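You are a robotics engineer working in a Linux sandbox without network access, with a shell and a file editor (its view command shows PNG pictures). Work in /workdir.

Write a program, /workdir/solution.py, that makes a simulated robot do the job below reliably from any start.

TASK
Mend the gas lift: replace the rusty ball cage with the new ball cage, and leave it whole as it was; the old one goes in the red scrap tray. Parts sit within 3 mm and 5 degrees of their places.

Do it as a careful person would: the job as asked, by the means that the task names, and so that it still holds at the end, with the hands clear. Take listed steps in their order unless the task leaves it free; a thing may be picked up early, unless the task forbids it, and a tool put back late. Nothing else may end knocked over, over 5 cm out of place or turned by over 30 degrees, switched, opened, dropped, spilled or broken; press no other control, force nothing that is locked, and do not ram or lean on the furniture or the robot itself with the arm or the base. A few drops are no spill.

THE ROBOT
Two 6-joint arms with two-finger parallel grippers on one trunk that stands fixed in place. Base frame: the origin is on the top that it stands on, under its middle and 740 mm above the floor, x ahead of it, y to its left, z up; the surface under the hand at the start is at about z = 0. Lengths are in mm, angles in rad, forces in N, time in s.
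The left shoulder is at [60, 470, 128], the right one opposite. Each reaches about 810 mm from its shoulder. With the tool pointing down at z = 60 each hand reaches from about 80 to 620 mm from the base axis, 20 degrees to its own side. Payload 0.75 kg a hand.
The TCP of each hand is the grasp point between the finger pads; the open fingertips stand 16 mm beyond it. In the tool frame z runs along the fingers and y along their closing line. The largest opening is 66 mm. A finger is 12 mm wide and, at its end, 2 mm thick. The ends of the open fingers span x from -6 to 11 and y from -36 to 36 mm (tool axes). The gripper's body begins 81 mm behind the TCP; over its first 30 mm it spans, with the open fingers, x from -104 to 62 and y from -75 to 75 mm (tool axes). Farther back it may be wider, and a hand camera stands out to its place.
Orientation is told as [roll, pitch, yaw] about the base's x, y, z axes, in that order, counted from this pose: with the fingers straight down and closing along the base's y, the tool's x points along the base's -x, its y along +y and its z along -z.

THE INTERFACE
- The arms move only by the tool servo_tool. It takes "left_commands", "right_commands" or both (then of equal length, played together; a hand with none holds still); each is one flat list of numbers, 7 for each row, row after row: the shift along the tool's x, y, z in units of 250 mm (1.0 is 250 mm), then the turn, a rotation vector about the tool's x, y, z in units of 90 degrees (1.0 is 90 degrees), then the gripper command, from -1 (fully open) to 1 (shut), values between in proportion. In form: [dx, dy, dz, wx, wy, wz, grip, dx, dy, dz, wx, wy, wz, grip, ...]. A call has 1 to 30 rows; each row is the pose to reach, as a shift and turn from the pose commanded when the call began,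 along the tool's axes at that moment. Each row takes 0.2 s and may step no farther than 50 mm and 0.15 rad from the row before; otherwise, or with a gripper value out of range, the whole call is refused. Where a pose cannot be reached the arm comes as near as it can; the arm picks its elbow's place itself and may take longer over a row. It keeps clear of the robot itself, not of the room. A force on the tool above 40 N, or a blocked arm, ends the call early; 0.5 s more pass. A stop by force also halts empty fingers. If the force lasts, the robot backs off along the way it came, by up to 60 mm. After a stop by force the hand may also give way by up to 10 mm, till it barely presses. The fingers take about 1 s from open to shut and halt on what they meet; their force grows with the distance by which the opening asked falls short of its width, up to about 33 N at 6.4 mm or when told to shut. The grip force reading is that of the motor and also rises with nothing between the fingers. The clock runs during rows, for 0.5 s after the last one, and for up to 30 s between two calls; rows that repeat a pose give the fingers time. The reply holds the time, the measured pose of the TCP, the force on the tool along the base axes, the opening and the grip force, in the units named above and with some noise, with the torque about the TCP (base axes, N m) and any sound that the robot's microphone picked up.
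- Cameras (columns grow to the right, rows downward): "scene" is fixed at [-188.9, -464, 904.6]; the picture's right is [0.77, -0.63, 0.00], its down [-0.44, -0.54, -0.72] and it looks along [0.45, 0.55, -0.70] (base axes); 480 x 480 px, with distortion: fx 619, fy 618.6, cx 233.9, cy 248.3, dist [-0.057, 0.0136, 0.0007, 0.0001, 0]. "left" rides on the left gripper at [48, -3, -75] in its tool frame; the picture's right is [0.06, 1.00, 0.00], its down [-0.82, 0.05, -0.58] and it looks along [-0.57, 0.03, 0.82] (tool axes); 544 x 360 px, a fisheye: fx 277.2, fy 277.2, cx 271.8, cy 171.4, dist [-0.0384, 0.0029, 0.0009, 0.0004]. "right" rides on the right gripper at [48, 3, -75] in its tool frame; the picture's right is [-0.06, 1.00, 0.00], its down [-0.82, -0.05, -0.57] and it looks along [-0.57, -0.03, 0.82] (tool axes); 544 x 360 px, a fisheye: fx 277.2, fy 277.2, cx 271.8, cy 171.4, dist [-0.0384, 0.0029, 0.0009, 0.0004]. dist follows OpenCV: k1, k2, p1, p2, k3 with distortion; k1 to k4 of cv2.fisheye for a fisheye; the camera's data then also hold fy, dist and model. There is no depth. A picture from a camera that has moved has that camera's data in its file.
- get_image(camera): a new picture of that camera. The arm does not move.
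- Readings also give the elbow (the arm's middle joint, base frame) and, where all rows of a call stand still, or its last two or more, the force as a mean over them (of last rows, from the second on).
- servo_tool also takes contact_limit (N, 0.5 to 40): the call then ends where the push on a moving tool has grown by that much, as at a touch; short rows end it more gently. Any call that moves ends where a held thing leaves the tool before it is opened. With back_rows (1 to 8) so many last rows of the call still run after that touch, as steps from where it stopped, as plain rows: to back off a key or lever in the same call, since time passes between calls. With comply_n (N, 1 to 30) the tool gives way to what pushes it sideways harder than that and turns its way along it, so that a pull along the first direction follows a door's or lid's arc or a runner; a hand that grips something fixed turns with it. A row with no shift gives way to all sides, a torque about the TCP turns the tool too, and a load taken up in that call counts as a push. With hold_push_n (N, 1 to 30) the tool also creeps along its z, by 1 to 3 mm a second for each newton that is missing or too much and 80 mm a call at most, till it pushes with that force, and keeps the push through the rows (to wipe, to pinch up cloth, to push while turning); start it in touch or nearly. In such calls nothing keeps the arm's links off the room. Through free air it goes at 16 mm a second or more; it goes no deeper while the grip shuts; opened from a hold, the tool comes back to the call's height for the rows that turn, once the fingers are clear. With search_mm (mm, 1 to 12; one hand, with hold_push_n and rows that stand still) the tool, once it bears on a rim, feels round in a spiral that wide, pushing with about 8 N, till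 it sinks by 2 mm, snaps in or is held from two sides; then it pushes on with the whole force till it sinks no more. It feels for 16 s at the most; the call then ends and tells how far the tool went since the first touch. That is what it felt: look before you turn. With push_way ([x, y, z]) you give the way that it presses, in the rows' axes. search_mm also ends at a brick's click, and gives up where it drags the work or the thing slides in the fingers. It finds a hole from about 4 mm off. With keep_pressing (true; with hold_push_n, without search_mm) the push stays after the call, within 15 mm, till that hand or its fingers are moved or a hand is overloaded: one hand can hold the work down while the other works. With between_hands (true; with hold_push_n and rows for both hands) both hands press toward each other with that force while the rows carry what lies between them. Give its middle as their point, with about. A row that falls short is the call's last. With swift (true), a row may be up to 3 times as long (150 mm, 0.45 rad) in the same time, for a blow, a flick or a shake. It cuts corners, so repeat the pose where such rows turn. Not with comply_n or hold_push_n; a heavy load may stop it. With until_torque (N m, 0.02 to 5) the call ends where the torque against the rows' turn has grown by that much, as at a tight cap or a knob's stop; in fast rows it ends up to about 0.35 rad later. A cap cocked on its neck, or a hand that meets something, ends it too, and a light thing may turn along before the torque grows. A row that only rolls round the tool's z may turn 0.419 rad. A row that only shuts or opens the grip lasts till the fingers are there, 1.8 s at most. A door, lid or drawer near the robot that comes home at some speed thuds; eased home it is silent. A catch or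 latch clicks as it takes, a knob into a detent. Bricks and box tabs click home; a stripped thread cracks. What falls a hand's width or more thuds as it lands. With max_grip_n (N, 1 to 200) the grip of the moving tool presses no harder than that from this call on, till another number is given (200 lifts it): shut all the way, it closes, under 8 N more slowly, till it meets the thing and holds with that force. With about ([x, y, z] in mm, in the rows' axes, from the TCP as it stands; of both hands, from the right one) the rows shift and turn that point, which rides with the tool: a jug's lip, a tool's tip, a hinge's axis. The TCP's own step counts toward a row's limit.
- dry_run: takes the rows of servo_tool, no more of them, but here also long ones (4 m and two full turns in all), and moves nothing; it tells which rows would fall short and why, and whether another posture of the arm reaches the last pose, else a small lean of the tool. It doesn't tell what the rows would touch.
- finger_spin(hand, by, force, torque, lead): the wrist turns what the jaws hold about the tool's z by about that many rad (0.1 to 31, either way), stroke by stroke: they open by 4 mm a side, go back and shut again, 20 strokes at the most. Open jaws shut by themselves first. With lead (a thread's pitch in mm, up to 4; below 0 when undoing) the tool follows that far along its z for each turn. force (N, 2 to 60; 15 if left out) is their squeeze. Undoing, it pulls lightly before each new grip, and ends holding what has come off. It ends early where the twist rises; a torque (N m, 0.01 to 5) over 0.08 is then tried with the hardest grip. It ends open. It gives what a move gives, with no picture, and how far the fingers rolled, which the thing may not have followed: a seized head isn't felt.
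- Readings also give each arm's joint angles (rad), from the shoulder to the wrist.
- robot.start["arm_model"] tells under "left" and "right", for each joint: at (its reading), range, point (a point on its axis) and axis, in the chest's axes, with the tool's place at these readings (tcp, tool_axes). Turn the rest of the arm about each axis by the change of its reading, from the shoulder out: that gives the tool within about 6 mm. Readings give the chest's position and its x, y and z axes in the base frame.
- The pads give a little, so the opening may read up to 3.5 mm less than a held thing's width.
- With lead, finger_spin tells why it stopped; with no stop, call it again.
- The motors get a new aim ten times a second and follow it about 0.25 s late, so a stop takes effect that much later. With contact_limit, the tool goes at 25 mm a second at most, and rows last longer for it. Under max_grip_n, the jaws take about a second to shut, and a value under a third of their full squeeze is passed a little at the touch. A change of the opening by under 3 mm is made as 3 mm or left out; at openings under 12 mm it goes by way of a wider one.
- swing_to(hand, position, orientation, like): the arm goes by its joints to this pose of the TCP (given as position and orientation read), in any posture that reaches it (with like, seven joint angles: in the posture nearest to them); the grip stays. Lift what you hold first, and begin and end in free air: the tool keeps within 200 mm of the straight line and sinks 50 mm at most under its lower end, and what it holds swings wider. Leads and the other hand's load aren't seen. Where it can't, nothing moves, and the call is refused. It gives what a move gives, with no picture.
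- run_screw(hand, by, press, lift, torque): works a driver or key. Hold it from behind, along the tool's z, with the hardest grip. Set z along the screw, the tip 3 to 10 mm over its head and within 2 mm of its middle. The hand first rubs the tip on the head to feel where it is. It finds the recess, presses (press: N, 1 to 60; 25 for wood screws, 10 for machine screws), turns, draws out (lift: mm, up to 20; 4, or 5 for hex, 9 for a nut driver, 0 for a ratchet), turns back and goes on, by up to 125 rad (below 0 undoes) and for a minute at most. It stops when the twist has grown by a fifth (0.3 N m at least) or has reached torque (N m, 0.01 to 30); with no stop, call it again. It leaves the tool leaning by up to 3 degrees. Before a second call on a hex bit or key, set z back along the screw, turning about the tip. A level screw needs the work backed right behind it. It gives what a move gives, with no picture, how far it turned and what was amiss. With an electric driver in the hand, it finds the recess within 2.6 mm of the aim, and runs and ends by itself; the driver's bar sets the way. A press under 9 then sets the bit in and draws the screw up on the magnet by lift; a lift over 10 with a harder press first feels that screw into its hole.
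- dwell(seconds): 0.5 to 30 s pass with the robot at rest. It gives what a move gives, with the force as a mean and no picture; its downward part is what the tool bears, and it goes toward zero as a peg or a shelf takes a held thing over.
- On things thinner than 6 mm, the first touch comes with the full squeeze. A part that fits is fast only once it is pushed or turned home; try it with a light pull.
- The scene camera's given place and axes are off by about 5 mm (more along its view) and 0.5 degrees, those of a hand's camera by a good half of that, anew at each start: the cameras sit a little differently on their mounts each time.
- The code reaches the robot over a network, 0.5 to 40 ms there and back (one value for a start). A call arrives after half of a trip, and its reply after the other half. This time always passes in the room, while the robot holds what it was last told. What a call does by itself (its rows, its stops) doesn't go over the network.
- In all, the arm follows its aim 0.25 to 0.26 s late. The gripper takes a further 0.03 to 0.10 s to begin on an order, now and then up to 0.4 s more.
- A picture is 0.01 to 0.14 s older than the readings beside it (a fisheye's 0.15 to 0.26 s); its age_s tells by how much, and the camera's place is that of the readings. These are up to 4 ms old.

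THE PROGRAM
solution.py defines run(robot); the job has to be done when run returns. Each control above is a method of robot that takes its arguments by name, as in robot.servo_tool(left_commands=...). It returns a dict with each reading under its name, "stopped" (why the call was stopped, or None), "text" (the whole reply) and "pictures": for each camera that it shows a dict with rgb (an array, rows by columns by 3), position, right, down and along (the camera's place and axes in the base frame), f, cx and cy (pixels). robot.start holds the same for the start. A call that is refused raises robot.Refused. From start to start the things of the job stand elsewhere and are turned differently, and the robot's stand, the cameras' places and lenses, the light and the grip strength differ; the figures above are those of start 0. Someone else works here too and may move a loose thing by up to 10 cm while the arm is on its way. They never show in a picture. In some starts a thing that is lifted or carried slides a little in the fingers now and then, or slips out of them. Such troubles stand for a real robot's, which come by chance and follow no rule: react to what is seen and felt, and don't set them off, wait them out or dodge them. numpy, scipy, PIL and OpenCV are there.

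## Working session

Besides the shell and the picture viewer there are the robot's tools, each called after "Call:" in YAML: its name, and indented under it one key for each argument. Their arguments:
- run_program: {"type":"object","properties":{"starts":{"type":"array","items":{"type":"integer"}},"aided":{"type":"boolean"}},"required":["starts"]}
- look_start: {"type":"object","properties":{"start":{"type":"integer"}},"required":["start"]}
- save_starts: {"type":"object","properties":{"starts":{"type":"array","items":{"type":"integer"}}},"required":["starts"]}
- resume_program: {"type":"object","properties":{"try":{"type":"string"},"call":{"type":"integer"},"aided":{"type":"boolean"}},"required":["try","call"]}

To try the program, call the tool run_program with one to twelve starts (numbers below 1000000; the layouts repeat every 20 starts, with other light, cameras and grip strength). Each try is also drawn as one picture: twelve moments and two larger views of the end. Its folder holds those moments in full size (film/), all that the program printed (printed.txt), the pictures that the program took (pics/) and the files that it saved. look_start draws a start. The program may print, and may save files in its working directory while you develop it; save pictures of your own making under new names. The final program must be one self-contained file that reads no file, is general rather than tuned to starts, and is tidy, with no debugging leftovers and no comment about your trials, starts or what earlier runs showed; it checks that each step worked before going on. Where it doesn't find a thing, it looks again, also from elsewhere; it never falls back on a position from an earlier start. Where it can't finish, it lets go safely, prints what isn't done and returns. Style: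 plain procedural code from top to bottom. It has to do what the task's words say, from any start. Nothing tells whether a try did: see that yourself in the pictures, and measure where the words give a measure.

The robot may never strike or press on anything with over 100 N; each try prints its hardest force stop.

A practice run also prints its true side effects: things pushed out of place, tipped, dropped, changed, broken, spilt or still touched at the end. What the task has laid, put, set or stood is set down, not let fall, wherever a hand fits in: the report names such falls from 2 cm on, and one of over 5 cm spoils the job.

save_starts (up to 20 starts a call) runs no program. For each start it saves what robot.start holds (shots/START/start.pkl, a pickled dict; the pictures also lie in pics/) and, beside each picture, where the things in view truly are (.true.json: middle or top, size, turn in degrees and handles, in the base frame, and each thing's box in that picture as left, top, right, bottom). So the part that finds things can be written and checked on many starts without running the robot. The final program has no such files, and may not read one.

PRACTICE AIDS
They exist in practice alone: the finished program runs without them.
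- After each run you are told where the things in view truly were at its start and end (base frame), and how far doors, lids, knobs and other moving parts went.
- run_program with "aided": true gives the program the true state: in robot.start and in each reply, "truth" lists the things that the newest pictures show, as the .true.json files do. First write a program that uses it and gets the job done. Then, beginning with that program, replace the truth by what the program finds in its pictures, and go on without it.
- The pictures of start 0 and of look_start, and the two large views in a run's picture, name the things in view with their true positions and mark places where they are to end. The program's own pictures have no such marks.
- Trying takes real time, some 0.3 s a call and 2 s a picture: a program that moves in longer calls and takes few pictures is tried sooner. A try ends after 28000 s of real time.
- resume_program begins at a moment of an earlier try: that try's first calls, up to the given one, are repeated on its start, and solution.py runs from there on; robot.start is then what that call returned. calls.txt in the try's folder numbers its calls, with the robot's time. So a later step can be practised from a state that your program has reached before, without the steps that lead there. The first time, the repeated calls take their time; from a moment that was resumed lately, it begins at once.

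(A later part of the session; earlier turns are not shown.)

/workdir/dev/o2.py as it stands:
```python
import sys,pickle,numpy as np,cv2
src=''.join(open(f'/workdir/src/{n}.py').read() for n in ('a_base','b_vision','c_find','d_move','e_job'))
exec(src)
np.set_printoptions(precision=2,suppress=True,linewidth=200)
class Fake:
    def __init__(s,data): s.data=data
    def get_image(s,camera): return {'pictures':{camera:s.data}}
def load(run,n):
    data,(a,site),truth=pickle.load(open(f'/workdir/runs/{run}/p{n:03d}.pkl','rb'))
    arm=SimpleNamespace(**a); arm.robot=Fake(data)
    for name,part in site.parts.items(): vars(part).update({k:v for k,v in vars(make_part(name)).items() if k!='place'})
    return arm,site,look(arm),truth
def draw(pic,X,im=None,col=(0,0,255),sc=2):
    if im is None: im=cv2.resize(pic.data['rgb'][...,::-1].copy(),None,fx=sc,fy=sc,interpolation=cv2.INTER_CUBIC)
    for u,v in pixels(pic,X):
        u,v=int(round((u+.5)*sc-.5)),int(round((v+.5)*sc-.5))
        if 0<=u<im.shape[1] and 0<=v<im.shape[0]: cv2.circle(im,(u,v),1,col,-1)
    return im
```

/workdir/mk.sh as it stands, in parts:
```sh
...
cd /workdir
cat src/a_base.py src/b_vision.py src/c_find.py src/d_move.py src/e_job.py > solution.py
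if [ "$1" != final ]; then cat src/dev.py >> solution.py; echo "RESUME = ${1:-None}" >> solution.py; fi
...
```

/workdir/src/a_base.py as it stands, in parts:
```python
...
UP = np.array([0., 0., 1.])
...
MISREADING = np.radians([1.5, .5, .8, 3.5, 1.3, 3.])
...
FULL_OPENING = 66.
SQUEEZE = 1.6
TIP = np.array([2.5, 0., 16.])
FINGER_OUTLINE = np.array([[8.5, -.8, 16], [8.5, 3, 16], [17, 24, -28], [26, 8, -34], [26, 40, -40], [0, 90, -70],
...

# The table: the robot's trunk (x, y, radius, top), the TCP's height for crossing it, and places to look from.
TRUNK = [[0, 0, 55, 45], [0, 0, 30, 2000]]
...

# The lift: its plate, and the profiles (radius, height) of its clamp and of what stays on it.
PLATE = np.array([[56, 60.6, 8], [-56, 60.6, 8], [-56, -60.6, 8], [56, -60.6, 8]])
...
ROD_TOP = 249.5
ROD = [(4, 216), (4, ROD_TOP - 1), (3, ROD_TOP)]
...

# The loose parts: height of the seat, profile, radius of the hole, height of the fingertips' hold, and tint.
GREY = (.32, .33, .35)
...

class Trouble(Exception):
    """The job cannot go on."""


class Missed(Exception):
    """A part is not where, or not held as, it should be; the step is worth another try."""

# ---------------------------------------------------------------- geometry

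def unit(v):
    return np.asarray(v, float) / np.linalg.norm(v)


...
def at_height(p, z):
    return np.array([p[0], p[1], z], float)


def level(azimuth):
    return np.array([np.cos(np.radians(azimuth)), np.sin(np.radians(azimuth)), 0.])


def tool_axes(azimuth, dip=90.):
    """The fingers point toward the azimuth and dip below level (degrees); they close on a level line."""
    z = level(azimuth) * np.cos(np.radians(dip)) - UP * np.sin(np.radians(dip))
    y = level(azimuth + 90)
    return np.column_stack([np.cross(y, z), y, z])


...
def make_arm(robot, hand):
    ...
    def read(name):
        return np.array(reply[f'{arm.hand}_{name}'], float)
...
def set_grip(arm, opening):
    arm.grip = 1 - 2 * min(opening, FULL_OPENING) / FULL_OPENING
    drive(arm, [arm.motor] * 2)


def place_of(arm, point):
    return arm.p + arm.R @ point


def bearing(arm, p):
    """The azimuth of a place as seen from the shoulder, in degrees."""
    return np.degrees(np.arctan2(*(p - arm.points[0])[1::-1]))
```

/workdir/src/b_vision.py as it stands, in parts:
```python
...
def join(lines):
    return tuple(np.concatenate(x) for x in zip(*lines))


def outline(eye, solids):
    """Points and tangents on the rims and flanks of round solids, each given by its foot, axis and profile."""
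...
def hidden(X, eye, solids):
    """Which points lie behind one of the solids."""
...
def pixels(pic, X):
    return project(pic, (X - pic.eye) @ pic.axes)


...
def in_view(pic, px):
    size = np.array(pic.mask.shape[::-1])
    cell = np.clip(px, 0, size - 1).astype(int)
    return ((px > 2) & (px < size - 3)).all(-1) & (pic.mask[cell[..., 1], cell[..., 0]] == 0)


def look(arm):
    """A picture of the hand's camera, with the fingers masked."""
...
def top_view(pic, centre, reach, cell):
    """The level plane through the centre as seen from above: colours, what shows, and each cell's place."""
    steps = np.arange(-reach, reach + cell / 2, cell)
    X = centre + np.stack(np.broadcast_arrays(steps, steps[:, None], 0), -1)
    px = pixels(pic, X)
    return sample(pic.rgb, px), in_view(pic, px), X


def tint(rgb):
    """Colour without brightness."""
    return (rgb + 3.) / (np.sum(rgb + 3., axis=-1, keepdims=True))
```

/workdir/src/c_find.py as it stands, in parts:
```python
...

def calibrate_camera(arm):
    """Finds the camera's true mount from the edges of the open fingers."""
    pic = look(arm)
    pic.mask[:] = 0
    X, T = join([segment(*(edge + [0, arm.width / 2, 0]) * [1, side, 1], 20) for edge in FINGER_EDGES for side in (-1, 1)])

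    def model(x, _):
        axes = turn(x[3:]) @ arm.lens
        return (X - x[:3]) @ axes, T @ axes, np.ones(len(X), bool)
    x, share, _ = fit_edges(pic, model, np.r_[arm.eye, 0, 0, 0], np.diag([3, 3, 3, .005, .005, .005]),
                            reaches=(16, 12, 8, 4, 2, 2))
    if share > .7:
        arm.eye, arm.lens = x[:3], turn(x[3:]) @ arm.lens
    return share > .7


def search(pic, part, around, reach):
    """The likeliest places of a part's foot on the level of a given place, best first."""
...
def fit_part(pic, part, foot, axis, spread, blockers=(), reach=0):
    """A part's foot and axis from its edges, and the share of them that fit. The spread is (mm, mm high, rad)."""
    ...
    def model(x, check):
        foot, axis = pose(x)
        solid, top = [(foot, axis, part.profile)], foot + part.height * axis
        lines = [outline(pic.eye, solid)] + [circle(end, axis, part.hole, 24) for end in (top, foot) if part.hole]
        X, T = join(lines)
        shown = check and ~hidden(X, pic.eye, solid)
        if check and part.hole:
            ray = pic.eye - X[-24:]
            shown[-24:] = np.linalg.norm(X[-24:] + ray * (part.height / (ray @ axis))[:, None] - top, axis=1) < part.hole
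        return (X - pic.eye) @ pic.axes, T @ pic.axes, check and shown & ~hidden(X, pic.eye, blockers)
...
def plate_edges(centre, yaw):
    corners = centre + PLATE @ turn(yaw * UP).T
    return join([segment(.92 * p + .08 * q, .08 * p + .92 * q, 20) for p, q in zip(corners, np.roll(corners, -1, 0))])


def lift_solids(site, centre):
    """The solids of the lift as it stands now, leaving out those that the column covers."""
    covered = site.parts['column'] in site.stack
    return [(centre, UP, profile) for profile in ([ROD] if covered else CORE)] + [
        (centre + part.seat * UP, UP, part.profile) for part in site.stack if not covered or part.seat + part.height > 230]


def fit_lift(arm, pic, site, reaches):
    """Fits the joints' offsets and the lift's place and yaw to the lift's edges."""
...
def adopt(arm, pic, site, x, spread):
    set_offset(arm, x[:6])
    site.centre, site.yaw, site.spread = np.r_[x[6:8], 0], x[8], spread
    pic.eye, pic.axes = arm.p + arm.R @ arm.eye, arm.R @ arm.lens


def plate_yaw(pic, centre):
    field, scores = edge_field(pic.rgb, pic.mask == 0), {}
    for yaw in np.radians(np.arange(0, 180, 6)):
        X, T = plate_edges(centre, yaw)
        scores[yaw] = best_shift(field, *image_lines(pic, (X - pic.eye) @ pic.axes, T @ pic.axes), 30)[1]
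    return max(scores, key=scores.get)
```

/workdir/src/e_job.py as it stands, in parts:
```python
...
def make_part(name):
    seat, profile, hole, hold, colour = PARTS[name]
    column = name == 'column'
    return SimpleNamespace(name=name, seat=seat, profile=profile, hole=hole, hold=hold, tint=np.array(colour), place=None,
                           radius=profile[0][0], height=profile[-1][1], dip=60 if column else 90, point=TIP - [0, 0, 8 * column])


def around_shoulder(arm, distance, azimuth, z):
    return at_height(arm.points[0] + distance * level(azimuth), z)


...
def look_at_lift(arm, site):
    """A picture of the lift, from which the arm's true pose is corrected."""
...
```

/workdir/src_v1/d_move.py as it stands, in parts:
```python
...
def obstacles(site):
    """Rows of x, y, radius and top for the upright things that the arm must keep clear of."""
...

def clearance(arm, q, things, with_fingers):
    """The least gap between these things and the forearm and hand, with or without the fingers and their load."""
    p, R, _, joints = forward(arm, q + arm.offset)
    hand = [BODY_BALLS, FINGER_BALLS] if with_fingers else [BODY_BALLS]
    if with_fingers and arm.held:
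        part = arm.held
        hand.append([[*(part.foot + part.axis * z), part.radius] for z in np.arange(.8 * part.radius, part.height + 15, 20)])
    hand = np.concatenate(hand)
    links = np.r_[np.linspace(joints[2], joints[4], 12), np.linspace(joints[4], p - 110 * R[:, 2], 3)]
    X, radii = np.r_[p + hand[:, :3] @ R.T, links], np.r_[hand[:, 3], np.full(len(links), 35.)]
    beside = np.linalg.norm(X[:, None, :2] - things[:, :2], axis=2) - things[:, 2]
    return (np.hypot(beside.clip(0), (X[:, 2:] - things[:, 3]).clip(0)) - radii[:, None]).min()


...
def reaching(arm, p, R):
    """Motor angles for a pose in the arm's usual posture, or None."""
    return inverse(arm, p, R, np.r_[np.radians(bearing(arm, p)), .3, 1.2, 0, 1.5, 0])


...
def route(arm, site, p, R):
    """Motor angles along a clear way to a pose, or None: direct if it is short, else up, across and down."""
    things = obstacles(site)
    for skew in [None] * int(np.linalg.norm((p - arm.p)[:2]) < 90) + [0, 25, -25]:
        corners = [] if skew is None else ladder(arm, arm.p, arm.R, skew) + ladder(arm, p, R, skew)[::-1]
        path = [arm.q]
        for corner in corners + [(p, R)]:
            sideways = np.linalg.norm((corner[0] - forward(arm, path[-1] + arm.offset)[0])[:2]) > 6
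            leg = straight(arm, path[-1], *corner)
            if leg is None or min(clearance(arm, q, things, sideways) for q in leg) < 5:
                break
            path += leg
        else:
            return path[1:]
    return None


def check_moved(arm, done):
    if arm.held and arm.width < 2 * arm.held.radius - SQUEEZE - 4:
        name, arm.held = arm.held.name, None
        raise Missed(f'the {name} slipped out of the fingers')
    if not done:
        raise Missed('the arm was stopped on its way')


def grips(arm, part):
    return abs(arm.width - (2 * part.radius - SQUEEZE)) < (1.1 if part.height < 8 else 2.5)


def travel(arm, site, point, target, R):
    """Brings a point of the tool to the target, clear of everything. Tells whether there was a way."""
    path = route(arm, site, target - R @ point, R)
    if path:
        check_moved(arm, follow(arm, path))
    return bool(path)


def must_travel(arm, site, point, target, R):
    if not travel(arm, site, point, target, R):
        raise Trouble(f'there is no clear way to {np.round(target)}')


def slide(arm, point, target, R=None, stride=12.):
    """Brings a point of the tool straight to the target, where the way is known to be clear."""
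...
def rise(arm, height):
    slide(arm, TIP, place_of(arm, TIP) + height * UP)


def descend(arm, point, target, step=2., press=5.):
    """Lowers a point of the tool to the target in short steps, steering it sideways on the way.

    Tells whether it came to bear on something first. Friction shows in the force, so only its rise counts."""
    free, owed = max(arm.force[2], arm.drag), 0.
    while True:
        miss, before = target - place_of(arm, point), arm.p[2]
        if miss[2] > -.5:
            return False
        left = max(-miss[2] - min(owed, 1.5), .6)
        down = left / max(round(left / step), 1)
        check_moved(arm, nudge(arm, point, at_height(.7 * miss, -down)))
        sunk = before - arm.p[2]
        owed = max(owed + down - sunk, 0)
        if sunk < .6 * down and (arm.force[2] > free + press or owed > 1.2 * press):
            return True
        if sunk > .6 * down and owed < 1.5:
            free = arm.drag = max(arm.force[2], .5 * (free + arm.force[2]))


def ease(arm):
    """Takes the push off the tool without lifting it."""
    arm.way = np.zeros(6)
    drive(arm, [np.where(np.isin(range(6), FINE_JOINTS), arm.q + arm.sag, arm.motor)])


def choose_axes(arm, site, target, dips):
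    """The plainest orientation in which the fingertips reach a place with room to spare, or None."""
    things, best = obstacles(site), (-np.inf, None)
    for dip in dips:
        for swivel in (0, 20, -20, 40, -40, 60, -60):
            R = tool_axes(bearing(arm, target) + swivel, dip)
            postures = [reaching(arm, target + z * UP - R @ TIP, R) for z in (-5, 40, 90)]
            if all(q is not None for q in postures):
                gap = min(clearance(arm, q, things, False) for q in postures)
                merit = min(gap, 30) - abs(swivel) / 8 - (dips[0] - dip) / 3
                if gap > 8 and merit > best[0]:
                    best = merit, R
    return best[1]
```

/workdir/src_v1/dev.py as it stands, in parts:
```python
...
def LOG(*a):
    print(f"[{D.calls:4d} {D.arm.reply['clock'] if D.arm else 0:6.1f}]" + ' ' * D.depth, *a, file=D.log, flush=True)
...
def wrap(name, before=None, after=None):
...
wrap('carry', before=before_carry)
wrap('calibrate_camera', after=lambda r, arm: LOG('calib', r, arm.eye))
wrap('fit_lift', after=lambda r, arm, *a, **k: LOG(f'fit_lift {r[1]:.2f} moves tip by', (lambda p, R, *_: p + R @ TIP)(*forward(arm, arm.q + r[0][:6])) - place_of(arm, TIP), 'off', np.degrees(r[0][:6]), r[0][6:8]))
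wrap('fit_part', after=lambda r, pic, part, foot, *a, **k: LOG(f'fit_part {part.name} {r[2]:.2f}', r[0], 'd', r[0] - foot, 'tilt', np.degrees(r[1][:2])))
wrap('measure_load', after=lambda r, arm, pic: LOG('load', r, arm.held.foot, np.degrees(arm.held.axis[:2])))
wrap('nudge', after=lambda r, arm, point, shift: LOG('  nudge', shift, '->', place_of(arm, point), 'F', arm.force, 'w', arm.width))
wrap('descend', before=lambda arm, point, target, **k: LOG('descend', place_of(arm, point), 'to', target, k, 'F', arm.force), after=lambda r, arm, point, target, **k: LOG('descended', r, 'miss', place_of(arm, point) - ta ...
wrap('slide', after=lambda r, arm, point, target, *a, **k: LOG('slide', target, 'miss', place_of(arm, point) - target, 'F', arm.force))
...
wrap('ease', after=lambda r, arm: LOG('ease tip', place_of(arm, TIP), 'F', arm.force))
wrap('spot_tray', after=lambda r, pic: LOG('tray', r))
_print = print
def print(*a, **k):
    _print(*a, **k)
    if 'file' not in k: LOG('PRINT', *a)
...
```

View /workdir/v/out.png

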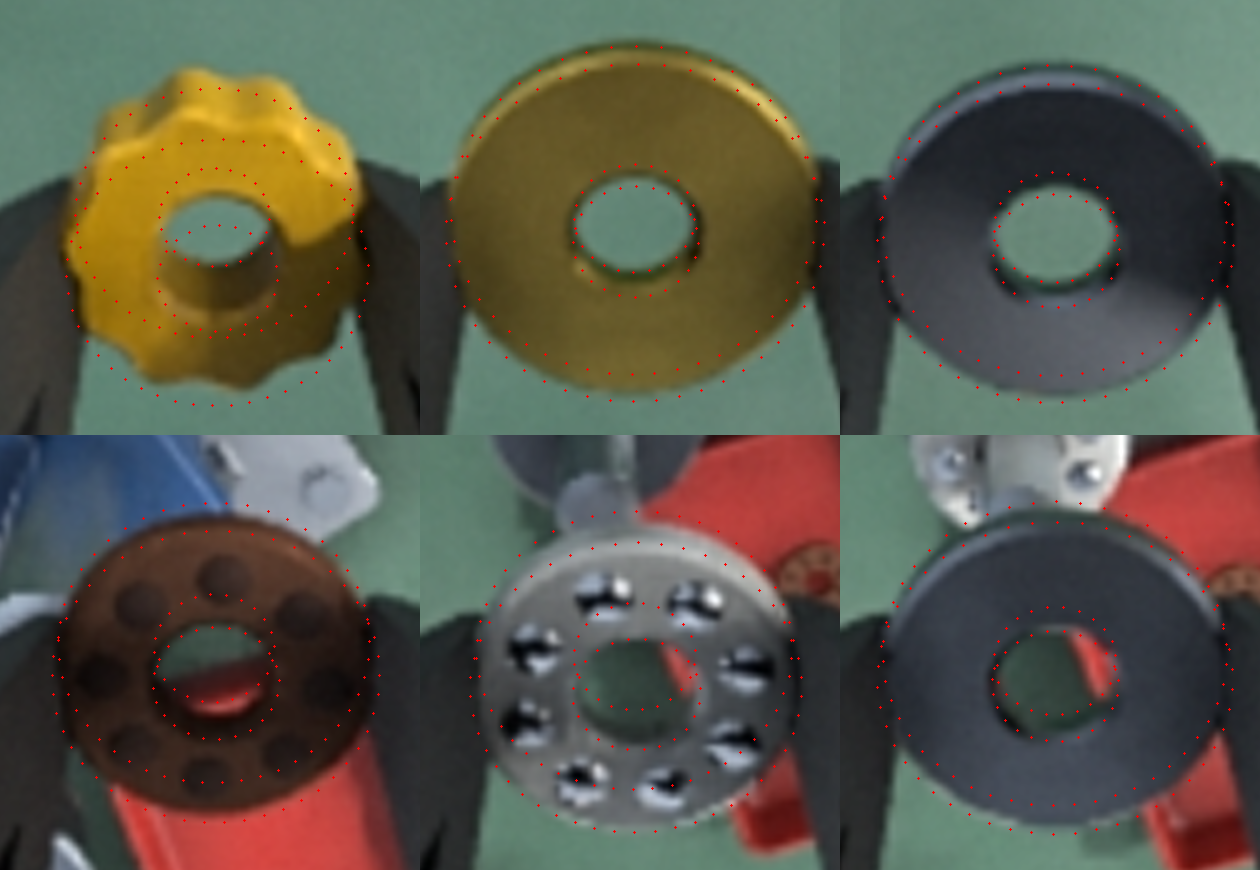

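```bash
cd /workdir; python3 - <<'E'
s=open('src/a_base.py').read()
a=s.index("# The loose parts"); b=s.index("class Trouble")
s=s[:a]+'''# The loose parts: height of the seat, profile inside the bevels, radius of the hole, height of the fingertips' hold,
# opening when gripped, and tint.
GREY = (.32, .33, .35)
PARTS = {
    'cap': (225, [(27, 0), (27, 27.7), (23.1, 35)], 0, 12, 52.4, GREY),
    'clip': (238, [(10.4, .4), (10.4, 9.6)], 4.3, 1.5, 20, (.53, .4, .07)),
    'brass washer': (233, [(13.8, .2), (13.8, 3.8)], 4.6, 0, 26.4, (.46, .38, .16)),
    'column': (73, [(25, 0), (25, 115), (23.2, 160)], 4.6, 120, 48.7, GREY),
    'fibre washer': (226, [(11.9, .1), (11.9, 3.4)], 4.6, 1.2, 22.7, (.59, .21, .2)),
    'race': (222, [(12.8, .2), (12.8, 3.8)], 4.6, 0, 24.4, GREY),
    'rusty cage': (216, [(11.6, .7), (11.6, 5.3)], 4.6, 2, 22.4, (.48, .31, .21)),
    'new cage': (216, [(11.6, .7), (11.6, 5.3)], 4.6, 1, 22.4, GREY),
}


'''+s[b:]
s=s.replace("SQUEEZE = 1.6\n","")
open('src/a_base.py','w').write(s)
s=open('src/e_job.py').read()
s=s.replace("hole, hold, colour = PARTS[name]","hole, hold, width, colour = PARTS[name]").replace("hold=hold,","hold=hold, width=width,")
open('src/e_job.py','w').write(s)
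s=open('src/c_find.py').read()
s=s.replace("for end in (top, foot) if part.hole]","for end in (top, foot + part.profile[0][1] * axis) if part.hole]").replace("(part.height / (ray @ axis))[:, None] - top","((top - X[-24:]) @ axis / (ray @ axis))[:, None] - top")
open('src/c_find.py','w').write(s)
E
cat > /tmp/a2.py <<'E'
exec(open('/workdir/dev/o2.py').read())
for n in (5,7,9,11,13,15,17,24,27,-27,-30,-34):
    arm,site,pic,truth=load('017_start0' if n>0 else '018_start0',abs(n)); part=arm.held
    foot,axis=place_of(arm,part.foot),arm.R@part.axis
    f,a,sh=fit_part(pic,part,foot,axis,(1.5,.8,.03),reach=6)
    f2,a2,sh2=fit_part(pic,part,foot,axis,(3,3,.03),reach=12)
    print(n,part.name,'prior',part.foot,'fit',arm.R.T@(f-arm.p),np.degrees(a[:2]),round(sh,2),'wide',arm.R.T@(f2-arm.p),np.degrees(a2[:2]),round(sh2,2))
print('on the lift')
for n in (4,6,8,10,12,14,16):
    arm,site,pic,truth=load('017_start0',n); pic=look_at_lift(arm,site); part=site.stack[-1]; seat=site.centre+part.seat*UP
    f,a,sh=fit_part(pic,part,seat,UP,(.6,3,.003),[(site.centre,UP,ROD)]*(part.hole>0))
    f2,a2,sh2=fit_part(pic,part,seat,UP,(3,3,.003),[(site.centre,UP,ROD)]*(part.hole>0))
    print(n,part.name,f-seat,round(sh,2),f2-seat,round(sh2,2))
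print('on the table')
for run,ns,name,p in (('017_start0',(19,20,21,22,23),'new cage',(171,13,19)),('017_start0',(25,26),'race',(171,-244,0)),('018_start0',(28,29),'fibre washer',(226,-283,0)),('018_start0',(32,33),'column',(472,-396,0))):
  for n in ns:
    arm,site,pic,truth=load(run,n); part=site.parts[name]; p=np.array(p,float)
    for z in (0,19) if name=='new cage' else (0,):
        c=[g for g in search(pic,part,at_height(p,z),40)][:1]
        for g in c:
            f,a,sh=fit_part(pic,part,g,UP,(15,15,.02)); print(n,name,z,g,f,round(sh,2))
E
python3 /tmp/a2.py
```

```text
5 cap prior [ 2.34  0.04 27.92] fit [ 2.8   0.18 27.74] [-1.34 -0.7 ] 0.81 wide [ 2.8   0.18 27.72] [-1.36 -0.71] 0.81
7 clip prior [ 2.48  0.   17.57] fit [ 3.66  0.09 17.69] [-2.73 -1.2 ] 0.57 wide [ 3.82  0.11 17.48] [-2.49 -1.23] 0.59
9 brass washer prior [ 2.49  0.   17.36] fit [ 3.14  0.2  17.06] [-2.37  0.88] 0.75 wide [ 3.42  0.18 16.55] [-2.04  0.88] 0.75
11 column prior [ 62.44   0.45 112.24] fit [ 61.17   0.79 110.52] [ 0.69 -0.59] 0.89 wide [ 61.18   0.77 110.49] [ 0.67 -0.58] 0.88
13 fibre washer prior [ 2.49 -0.   16.91] fit [ 2.33 -0.06 16.52] [-1.08  0.07] 0.67 wide [ 2.8  -0.06 15.69] [-0.53  0.  ] 0.67
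15 race prior [ 2.51 -0.   15.71] fit [ 2.36  0.01 16.  ] [ 0.01 -0.5 ] 0.68 wide [ 2.11 -0.02 16.45] [ 0.18 -0.99] 0.67
17 rusty cage prior [ 2.47 -0.   18.26] fit [ 2.47 -0.12 18.04] [0.28 0.12] 0.65 wide [ 2.62 -0.13 17.73] [0.35 0.33] 0.67
24 new cage prior [ 2.52  0.   16.76] fit [ 2.19  0.37 16.8 ] [1.14 1.35] 0.6 wide [ 1.89  0.3  17.33] [1.09 1.11] 0.62
27 race prior [ 2.5  0.  16. ] fit [ 2.49 -0.05 16.6 ] [2.63 0.41] 0.6 wide [ 1.97 -0.07 17.69] [ 2.12 -0.17] 0.69
-27 race prior [ 2.5 -0.  16. ] fit [ 1.61 -0.04 16.43] [2.11 0.19] 0.75 wide [ 1.08 -0.03 17.47] [ 1.89 -0.6 ] 0.77
-30 fibre washer prior [ 2.5 -0.  16. ] fit [ 2.25 -0.23 16.53] [-0.25  3.55] 0.65 wide [ 1.83 -0.25 17.42] [-0.77  2.89] 0.65
-34 column prior [ 65.65  -0.69 110.45] fit [ 65.56  -0.87 108.68] [0.   1.47] 0.7 wide [ 66.31  -0.39 108.15] [0.19 1.41] 0.72
on the lift
4 cap [0.01 0.01 0.  ] 0.8 [0.02 0.01 0.  ] 0.8
6 clip [-0.57 -0.18  0.96] 0.55 [-0.95 -1.19  3.23] 0.6
8 brass washer [-0.72 -0.82  2.41] 0.73 [-0.98 -1.1   3.32] 0.73
10 column [ 0.16 -0.11 -1.35] 0.81 [ 0.19 -0.11 -1.38] 0.81
12 fibre washer [ 0.17 -0.59 -0.1 ] 0.74 [-0.08 -0.99  0.95] 0.72
14 race [-0.23 -0.49 -0.38] 0.62 [-0.46 -0.88  0.77] 0.62
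16 rusty cage [-0.43 -0.92  1.49] 0.6 [-0.88 -1.61  4.01] 0.77
on the table
19 new cage 0 [165.72  24.84   0.  ] [166.5   27.17  -0.47] 0.77
19 new cage 19 [167.46  12.    19.  ] [169.16  14.34  18.18] 0.77
20 new cage 0 [171.7   18.43   0.  ] [170.56  12.06  18.48] 0.81
20 new cage 19 [169.95  10.82  19.  ] [169.78   9.14  25.41] 0.9
21 new cage 0 [171.6   21.89   0.  ] [171.66  21.72   2.49] 0.44
21 new cage 19 [170.77  11.94  19.  ] [170.34  11.01  22.87] 0.62
22 new cage 0 [173.26  20.23   0.  ] [170.6   10.48  22.22] 0.75
22 new cage 19 [170.77  11.94  19.  ] [170.56  10.23  22.67] 0.74
23 new cage 0 [172.43  19.4    0.  ] [171.41  13.43  18.13] 0.64
23 new cage 19 [171.6   12.77  19.  ] [171.33  11.79  21.84] 0.74
25 race 0 [ 171.23 -244.69    0.  ] [ 171.52 -245.64    2.42] 0.76
26 race 0 [ 171.23 -244.69    0.  ] [ 171.12 -244.85   -0.31] 0.58
28 fibre washer 0 [ 225.95 -283.05    0.  ] [ 226.38 -282.52   -0.43] 0.92
29 fibre washer 0 [ 226.8  -283.05    0.  ] [ 225.79 -283.22    2.43] 0.75
32 column 0 [ 473.07 -396.71    0.  ] [ 474.71 -397.69   -1.35] 0.78
33 column 0 [ 474.86 -396.71    0.  ] [ 476.73 -395.1     0.37] 0.73
```

```bash
cd /workdir; cat > /tmp/a4.py <<'E'
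exec(open('/workdir/dev/o2.py').read())
arm,site,pic,truth=load('018_start0',34); part=arm.held
for dip in (60,70,75):
  R0=tool_axes(0,dip)
  foot=part.point-120*(R0.T@UP); axis=R0.T@UP
  print('dip',dip,'max foot z',[max([z for z in range(200,400,4) if reaching(arm,around_shoulder(arm,r,45,z)-tool_axes(45,dip)@foot,tool_axes(45,dip)) is not None],default=0) for r in (385,415,445,460)])
  for back in (60,100,140,180):
    row=[]
    for side in (-140,-100,-70,70,100,140):
        az=bearing(arm,site.centre); spot=at_height(site.centre,270)-back*level(az)+side*level(az+90)
        R=tool_axes(az,dip); p=spot-R@foot
        pic.eye,pic.axes=p+R@arm.eye,R@arm.lens
        solids=lift_solids(site,site.centre); X,T=join([plate_edges(site.centre,site.yaw),outline(pic.eye,solids)])
        sh=~hidden(X,pic.eye,solids+[(site.centre,UP,CLAMP),(spot,UP,part.profile)])&in_view(pic,pixels(pic,X))
        row.append((int(sh[:80].sum()),int(sh[80:].sum())))
    print('  back',back,row)
E
python3 /tmp/a4.py
```

```text
dip 60 max foot z [360, 344, 324, 312]
  back 60 [(0, 346), (0, 329), (0, 321), (0, 348), (0, 365), (0, 420)]
  back 100 [(7, 454), (6, 446), (0, 411), (0, 419), (8, 464), (12, 473)]
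  back 140 [(19, 499), (7, 492), (6, 244), (6, 259), (10, 506), (24, 508)]
  back 180 [(24, 510), (12, 477), (12, 64), (14, 66), (15, 488), (32, 514)]
dip 70 max foot z [324, 304, 284, 272]
  back 60 [(23, 470), (19, 460), (9, 454), (6, 466), (18, 480), (29, 497)]
  back 100 [(36, 506), (17, 503), (14, 379), (13, 379), (18, 503), (45, 501)]
  back 140 [(48, 506), (24, 385), (22, 122), (25, 120), (29, 380), (56, 505)]
  back 180 [(46, 238), (33, 130), (28, 0), (29, 0), (32, 132), (47, 245)]
dip 75 max foot z [300, 284, 264, 252]
  back 60 [(36, 497), (19, 493), (13, 490), (13, 491), (23, 492), (45, 498)]
  back 100 [(54, 504), (29, 502), (22, 281), (23, 280), (32, 498), (61, 500)]
  back 140 [(55, 340), (36, 241), (31, 37), (29, 38), (34, 243), (54, 338)]
  back 180 [(41, 143), (32, 71), (28, 0), (29, 0), (31, 70), (43, 144)]
```

```bash
cd /workdir; python3 - <<'E'
s=open('src/a_base.py').read()
a=s.index("# The table: the robot's trunk"); b=s.index("# The lift: its plate")
s=s[:a]+'''# The bench: the robot's trunk (x, y, radius, top), the TCP's height for crossing, and places to look from (distance
# and azimuth from the shoulder). Counted from the lift: the walls behind it and to its right, and the leaflet's corner.
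TRUNK = [[0, 0, 55, 45], [0, 0, 30, 2000]]
CRUISE = 292.
LOOKOUTS = [(330, 58), (400, 78), (440, 62), (330, 30), (260, 85), (430, 35), (220, 10), (400, 8), (190, 50)]
BACK_WALL, SIDE_WALL = 363, -490
LEAFLET, LEAFLET_FACING = np.array([171, 7, 0]), np.array([-.89, 0, .46])
TRAY_SIZE, TRAY_FLOOR, PEG_SEAT = (90, 130), 4, 19

'''+s[b:]
open('src/a_base.py','w').write(s)

s=open('src/d_move.py').read()
s=s.replace('''def clearance(arm, q, things, with_fingers):
    """The least gap between these things and the forearm and hand, with or without the fingers and their load."""''','''def clearance(arm, site, q, with_fingers):
    """The least gap between the room and the forearm and hand, with or without the fingers and their load."""''')
s=s.replace('''    beside = np.linalg.norm(X[:, None, :2] - things[:, :2], axis=2) - things[:, 2]
    return (np.hypot(beside.clip(0), (X[:, 2:] - things[:, 3]).clip(0)) - radii[:, None]).min()
''','''    things = obstacles(site)
    beside = np.linalg.norm(X[:, None, :2] - things[:, :2], axis=2) - things[:, 2]
    gaps = [np.hypot(beside.clip(0), (X[:, 2:] - things[:, 3]).clip(0)).min(1)]
    if site.centre is not None:
        X = X - site.centre
        gaps += [BACK_WALL - X[:, 0], X[:, 1] - SIDE_WALL,
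                 np.hypot(((X - LEAFLET) @ LEAFLET_FACING).clip(0), (LEAFLET[1] - X[:, 1]).clip(0))]
    return (np.min(gaps, axis=0) - radii).min()
''')
s=s.replace("    things = obstacles(site)\n    for skew in","    for skew in").replace("clearance(arm, q, things, sideways)","clearance(arm, site, q, sideways)")
s=s.replace("    things, best = obstacles(site), (-np.inf, None)\n","    best = -np.inf, None\n").replace("clearance(arm, q, things, False)","clearance(arm, site, q, False)")
a=s.index("def check_moved"); b=s.index("def travel")
s=s[:a]+'''def check_moved(arm, done):
    part = arm.held
    if part and arm.width < part.width - 4:
        arm.held, part.place = None, at_height(place_of(arm, part.foot), 0)
        raise Slipped('it slipped out of the fingers')
    if not done:
        raise Missed('the arm was stopped on its way')


'''+s[b:]
s=s.replace("def descend(arm, point, target, step=2., press=5.):","def descend(arm, point, target, press=5., step=2.2):")
open('src/d_move.py','w').write(s)
s=open('src/a_base.py').read()
s=s.replace('''

# ---------------------------------------------------------------- geometry''','''

class Slipped(Missed):
    """The held part has left the fingers."""


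# ---------------------------------------------------------------- geometry''')
open('src/a_base.py','w').write(s)
E
cat > src/e_job.py <<'E'


# ---------------------------------------------------------------- looking about

def make_part(name):
    seat, profile, hole, hold, width, colour = PARTS[name]
    column = name == 'column'
    return SimpleNamespace(name=name, seat=seat, profile=profile, hole=hole, hold=hold, width=width, tint=np.array(colour),
                           radius=profile[0][0], height=profile[-1][1], place=None, dip=60 if column else 90,
                           point=TIP - [0, 0, 8 * column], press=PUSH_FITS.get(name, 6))


def around_shoulder(arm, distance, azimuth, z):
    return at_height(arm.points[0] + distance * level(azimuth), z)


def lookouts(arm, site, near=None):
    """Pictures from one place after another: first over a given place and round it, then over the whole table."""
    places = [around_shoulder(arm, distance, azimuth, 270) for distance, azimuth in LOOKOUTS]
    if near is not None:
        out, side = level(bearing(arm, near)), level(bearing(arm, near) + 90)
        places = [near + a * out + b * side + z * UP
                  for a, b, z in ((-25, 0, 70), (-80, 0, 150), (-130, 70, 150), (-130, -70, 150))] + places
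    for place in places:
        if travel(arm, site, TIP, place, tool_axes(bearing(arm, place))):
            yield look(arm)


def find_lift(arm, site):
    """Calibrates the camera, notes the table's colour, and finds the lift by its cap and plate."""
    for distance, azimuth in ((240, 15), (280, 25), (220, 0)):
        must_travel(arm, site, TIP, around_shoulder(arm, distance, azimuth, 240), tool_axes(azimuth))
        pic = look(arm)
        if calibrate_camera(arm, pic):
            break
    else:
        raise Trouble("the hand's camera does not show the fingers clearly")
    site.table = np.median(tint(pic.rgb[20:120, 170:370]), axis=(0, 1))
    cap = site.parts['cap']
    for distance, azimuth in LOOKOUTS:
        if travel(arm, site, TIP, around_shoulder(arm, distance, azimuth, 300), tool_axes(azimuth)):
            pic = look(arm)
            for foot in search(pic, cap, at_height(arm.p + 60 * level(azimuth), cap.seat), 160):
                site.centre = at_height(foot, 0)
                site.yaw, site.spread = plate_yaw(pic, site.centre), np.diag(np.r_[MISREADING, 20, 20, .06])
                x, share, spread = fit_lift(arm, pic, site, (36, 8))
                if share > .6:
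                    return adopt(arm, pic, site, x, spread)
            site.centre = None
    raise Trouble('the gas lift was not found')


def look_at_lift(arm, site):
    """A picture of the lift, from which the arm's true pose is corrected."""
    pic = look(arm)
    for reaches in ((), (10,), (24, 8)):
        x, share, spread = fit_lift(arm, pic, site, reaches)
        if share > .55:
            adopt(arm, pic, site, x, spread)
            return pic
    raise Missed('the lift does not look as it should')


def share_of(colour, pic, spot, radius):
    """How much of what shows of a round patch has this colour; all of it if nothing shows."""
    rgb, valid, X = top_view(pic, spot, radius, radius / 16)
    inside = valid & (np.linalg.norm(X - spot, axis=2) < radius)
    return np.mean(np.linalg.norm(tint(rgb[inside]) - colour, axis=1) < .07) if inside.sum() > 50 else 1.


def identify(pic, site, part, around, reach):
    """The foot of a part that the picture shows within reach of a place, or None."""
    others = [other.place for other in site.parts.values() if other is not part and other.place is not None]
    fits = []
    for z in (0, PEG_SEAT) if part.name == 'new cage' else (0,):
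        for guess in search(pic, part, at_height(around, z), reach):
            foot, _, share = fit_part(pic, part, guess, UP, (6, 2, .02))
            if share > .5 and share_of(site.table, pic, foot, 70) > .15 and all(np.linalg.norm((foot - p)[:2]) > 15 for p in others):
                fits.append((share - np.linalg.norm(foot - around) / 1500, at_height(foot, z)))
    return max(fits, key=lambda fit: fit[0])[1] if fits else None


def find_part(arm, site, part):
    """Finds a loose part and leaves the open fingers above it. Gives the tool's axes for taking it."""
    for pic in lookouts(arm, site, None if part.place is None else part.place + part.height * UP):
        around = at_height(pic.eye + .5 * pic.eye[2] * unit(at_height(pic.axes[:, 2], 0)), 0)
        foot = identify(pic, site, part, around, .8 * pic.eye[2])
        for _ in range(3):
            if foot is None:
                break
            part.place = foot
            R = choose_axes(arm, site, foot + part.hold * UP, [part.dip])
            if R is None or not travel(arm, site, part.point, foot + (part.height + 30) * UP, R):
                break
            foot = identify(look(arm), site, part, foot, 40)
            if foot is not None and np.linalg.norm(foot - part.place) < 10:
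                part.place = foot
                return R
    raise Trouble(f'the {part.name} was not found within reach')


def spot_tray(pic):
    """The middle of the red tray's floor, if the picture shows all of the tray; else None."""
    rgb, valid, X = top_view(pic, at_height(pic.eye + 200 * unit(at_height(pic.axes[:, 2], 0)), 20), 340, 2)
    colour = tint(rgb)
    red = ((colour[..., 0] > .52) & (colour[..., 1] < colour[..., 2] + .07) & valid).astype(np.uint8)
    red = cv2.morphologyEx(red, cv2.MORPH_OPEN, np.ones((5, 5)))
    for blob in cv2.findContours(red, cv2.RETR_EXTERNAL, cv2.CHAIN_APPROX_SIMPLE)[0]:
        (column, row), size, _ = cv2.minAreaRect(blob)
        if np.abs(np.sort(size) * 2 - TRAY_SIZE).max() < 18:
            return at_height(X[int(row), int(column)], TRAY_FLOOR), np.median(colour[red > 0], axis=0)
    return None


def hover_over_lift(arm, site, part):
    """Brings the open fingers over a part on the lift. Gives the part's foot as the picture shows it."""
    top = at_height(site.centre, max(ROD_TOP, part.seat + part.height) + 14)
    must_travel(arm, site, TIP, top, tool_axes(bearing(arm, top)))
    pic = look_at_lift(arm, site)
    rod = [(site.centre, UP, ROD)] * (part.hole > 0)
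    return fit_part(pic, part, site.centre + part.seat * UP, UP, (.6, .2, .003), rod)[0]


# ---------------------------------------------------------------- handling the parts

def open_for(arm, part):
    set_grip(arm, part.width + 15)


def grasp(arm, part, foot):
    """Shuts the fingers on a part and notes how it sits in them."""
    part.foot, part.axis = arm.R.T @ (at_height(place_of(arm, part.point), foot[2]) - arm.p), arm.R.T @ UP
    set_grip(arm, 0)
    if abs(arm.width - part.width) > (1.2 if part.height < 8 else 2.5):
        width = arm.width
        open_for(arm, part)
        rise(arm, part.height - part.hold + 20)
        raise Missed(f'the fingers shut to {width:.1f} mm, not on it')
    arm.held, part.place = part, None


def measure_load(arm, pic):
    """Measures how the held part sits in the fingers."""
    part = arm.held
    for spread, reach in (((1.5, .8, .03), 6), ((4, 4, .15), 24)):
        foot, axis, share = fit_part(pic, part, place_of(arm, part.foot), arm.R @ part.axis, spread, reach=reach)
        if share > .5:
            part.foot, part.axis = arm.R.T @ (foot - arm.p), arm.R.T @ axis
            return


def release(arm):
    part, arm.held = arm.held, None
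    ease(arm)
    open_for(arm, part)


def take_off(arm, site, part):
    """Takes the topmost part off the lift."""
    open_for(arm, part)
    foot = hover_over_lift(arm, site, part)
    grip, R = foot + part.hold * UP, tool_axes(bearing(arm, foot), part.dip)
    if part.dip < 90:
        slide(arm, part.point, at_height(foot, ROD_TOP + 20), R)
    slide(arm, part.point, grip + 9 * UP, R)
    if descend(arm, part.point, grip - 2 * UP * (part.name == 'brass washer')):
        ease(arm)
    grasp(arm, part, foot)
    site.stack.remove(part)
    slide(arm, part.foot, at_height(place_of(arm, part.foot), ROD_TOP + 14), R)


def pick_up(arm, site, part):
    """Takes a part from where it lies; a flat one with the fingertips on what it lies on."""
    open_for(arm, part)
    R = find_part(arm, site, part)
    foot = part.place
    flat = foot[2] == 0 and part.hold < 5
    grip = foot + (0 if flat else part.hold) * UP
    slide(arm, part.point, grip + 10 * UP, R)
    if descend(arm, part.point, grip - 8 * flat * UP):
        ease(arm)
        foot = at_height(foot, place_of(arm, TIP)[2] - .5) if flat else foot
    grasp(arm, part, foot)
    rise(arm, 35)


def set_down(arm, site, spot, R, colour):
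    """Lowers the held part onto a place and lets go, if the place is bare and has this colour. Tells whether it did."""
    part = arm.held
    if R is None or not travel(arm, site, part.foot, spot + 110 * UP, R):
        return False
    pic = look(arm)
    measure_load(arm, pic)
    if part.dip == 90 and share_of(colour, pic, spot - 5 * level(bearing(arm, spot)), 22) < .9:
        return False
    slide(arm, part.foot, spot + 12 * UP, R, 30)
    if not descend(arm, part.foot, spot - 12 * UP):
        rise(arm, 40)
        return False
    part.place = at_height(place_of(arm, part.foot), spot[2])
    release(arm)
    rise(arm, part.height - part.hold + 25)
    return True


def park(arm, site):
    """Sets the held part down on a free place of the table, the tall column beyond the others."""
    part = arm.held
    for distance in (420, 370) if part.height > 50 else (250, 315, 190):
        for azimuth in range(10 if part.height > 50 else 0, 66, 2):
            spot, things = around_shoulder(arm, distance, azimuth, 0), obstacles(site)
            if (np.linalg.norm(things[:, :2] - spot[:2], axis=1) > things[:, 2] + part.radius + 36).all():
                if set_down(arm, site, spot, choose_axes(arm, site, spot + part.hold * UP, [part.dip]), site.table):
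                    return
    raise Trouble(f'there is no free place for the {part.name}')


def scrap(arm, site):
    """Sets the held part down in the scrap tray."""
    for _ in range(3):
        spot, colour = next(filter(None, map(spot_tray, lookouts(arm, site))), (None, None))
        if spot is not None and set_down(arm, site, spot, choose_axes(arm, site, spot, [90, 75, 60]), colour):
            return
    raise Trouble('the scrap tray was not found within reach')


def lower_onto_lift(arm, site, aside):
    """Lowers the held part down the lift's axis, feeling its way where it is narrow. Tells whether it got to its seat."""
    part, azimuth = arm.held, bearing(arm, site.centre)
    R = tool_axes(azimuth, part.dip)
    if part.name == 'column':
        lookout = at_height(site.centre - 110 * (level(azimuth) + level(azimuth + 90)), ROD_TOP + 22)
        narrows = COLUMN_NARROWS
    else:
        lookout = at_height(site.centre, ROD_TOP + 30)
        narrows = [(ROD_TOP + 10 if part.hole else part.seat + 18, part.seat - 6)]
    must_travel(arm, site, part.foot, lookout, R)
    measure_load(arm, look_at_lift(arm, site))
    axis = site.centre + aside
    slide(arm, part.foot, axis + (ROD_TOP + 22) * UP, R)
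    for top, bottom in narrows:
        slide(arm, part.foot, axis + top * UP, R)
        if descend(arm, part.foot, axis + bottom * UP, part.press):
            break
    return place_of(arm, part.foot)[2] < part.seat + 2.5


def put_on(arm, site):
    """Puts the held part on the lift; where it meets an edge, it is lifted and tried again a little aside."""
    part = arm.held
    for attempt in range(8):
        if lower_onto_lift(arm, site, level(137 * attempt) * min(attempt // 2, 1) * (2.2 if part.height > 30 else .9)):
            release(arm)
            site.stack.append(part)
            return slide(arm, TIP, at_height(place_of(arm, TIP), max(ROD_TOP, part.seat + part.height) + 14))
        slide(arm, part.foot, at_height(place_of(arm, part.foot), ROD_TOP + 15))
    raise Trouble(f'the {part.name} does not go onto the lift')


def carry(arm, site, name, deliver):
    """Takes a part from the lift or the table and delivers it, beginning anew where a step fails."""
    part = site.parts[name]
    for _ in range(6):
        try:
            if arm.held is None:
                (take_off if part in site.stack else pick_up)(arm, site, part)
            return deliver(arm, site)
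        except Missed as missed:
            print(f'{name}: {missed}; trying again')
            if isinstance(missed, Slipped) and np.linalg.norm(part.place - site.centre) < 4 and arm.p[2] < ROD_TOP + 16 + part.hold:
                part.place = None
                site.stack.append(part)
    raise Trouble(f'the {name} could not be moved')


# ---------------------------------------------------------------- the job

def run(robot):
    arm = make_arm(robot, 'right')
    parts = {name: make_part(name) for name in PARTS}
    covering = ['cap', 'clip', 'brass washer', 'column', 'fibre washer', 'race']
    site = SimpleNamespace(parts=parts, centre=None, stack=[parts[name] for name in ['rusty cage'] + covering[::-1]])
    steps = [(name, park) for name in covering] + [('rusty cage', scrap)]
    steps += [(name, put_on) for name in ['new cage'] + covering[::-1]]
    try:
        find_lift(arm, site)
        while steps:
            carry(arm, site, *steps[0])
            del steps[0]
        travel(arm, site, np.zeros(3), *arm.home)
    except Trouble as trouble:
        print('Stopped:', trouble)
E
python3 - <<'E'
s=open('/workdir/src/a_base.py').read()
s=s.replace('''

class Trouble''','''# How hard the push fits are pressed home (N), and the heights at which the column's foot has little room.
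PUSH_FITS = {'clip': 24, 'cap': 24}
COLUMN_NARROWS = [(240, 220), (160, 143), (102, 67)]


class Trouble''',1)
open('/workdir/src/a_base.py','w').write(s)
s=open('/workdir/src/c_find.py').read()
s=s.replace('''def calibrate_camera(arm):
    """Finds the camera's true mount from the edges of the open fingers."""
    pic = look(arm)
''','''def calibrate_camera(arm, pic):
    """Finds the camera's true mount from the edges of the open fingers."""
''')
open('/workdir/src/c_find.py','w').write(s)
s=open('/workdir/src/dev.py').read()
s=s.replace("after=lambda r, arm: LOG('calib'","after=lambda r, arm, pic: LOG('calib'")
s=s.replace("before=lambda arm, point, target, **k: LOG('descend', place_of(arm, point), 'to', target, k, 'F', arm.force), after=lambda r, arm, point, target, **k:","before=lambda arm, point, target, *a: LOG('descend', place_of(arm, point), 'to', target, a, 'F', arm.force), after=lambda r, arm, point, target, *a:")
s=s.replace("wrap('spot_tray'","wrap('share_of', after=lambda r, c, pic, spot, radius: radius < 60 and LOG(f'share_of {r:.2f}', spot))\nwrap('spot_tray'")
s=s.replace("after=lambda r, pic, part, foot, *a, **k: LOG(f'fit_part","after=lambda r, pic, part, foot, *a, **k: (r[2] > .4 or a[1][0] < 5) and LOG(f'fit_part")
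open('/workdir/src/dev.py','w').write(s)
E
./mk.sh "('018_start0',294,10,14)"
```

```text
1030 solution.py
```

Call:
resume_program:
  try: "018_start0"
  call: 294
  aided: true

```text
start 0: the program ran to its end; ended at 478 s after 82 calls; force stops 0; side effects: none; picture: runs/020_start0/film.png
truly, at the start (base frame, mm): new ball cage middle [167.0, 12.0, 22.0], turned -90.0 degrees; outer column middle [287.0, -157.0, 153.0], turned -90.0 degrees; column end cap middle [287.0, -157.0, 243.0], turned -90.0 degrees; red scrap tray top [313.0, -16.0, 4.0], turned -108.0 degrees; arm pad middle [342.0, 378.0, 37.0], turned -90.0 degrees; pad plate middle [420.0, 378.0, 21.0], turned -90.0 degrees; armrest leaflet middle [566.0, 533.0, 133.0], turned -90.0 degrees; armrest column middle [367.0, 764.0, 105.0], turned -90.0 degrees; height trigger middle [227.0, 738.0, 31.0], turned -90.0 degrees; post collar middle [292.0, 778.0, 24.0], turned -90.0 degrees
truly, at the end (base frame, mm): outer column middle [287.0, -157.0, 153.0], turned -61.0 degrees; brass washer middle [267.0, -338.0, 2.0], turned -113.0 degrees; retaining clip middle [292.0, -395.0, 5.0], turned -138.0 degrees; column end cap middle [304.0, -470.0, 18.0], turned -143.0 degrees; rusty ball cage middle [308.0, -29.0, 7.0], turned -144.0 degrees; red scrap tray top [313.0, -22.0, 4.0], turned -108.0 degrees; arm pad middle [342.0, 378.0, 37.0], turned -90.0 degrees; pad plate middle [420.0, 378.0, 21.0], turned -90.0 degrees; armrest leaflet middle [566.0, 533.0, 133.0], turned -90.0 degrees; armrest column middle [367.0, 764.0, 105.0], turned -90.0 degrees; height trigger middle [227.0, 738.0, 31.0], turned -90.0 degrees; scrap tray middle [313.0, -22.0, 14.0],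 turned -108.0 degrees; post collar middle [292.0, 778.0, 24.0], turned -90.0 degrees
column: it slipped out of the fingers; trying again
Stopped: the column was not found within reach
```

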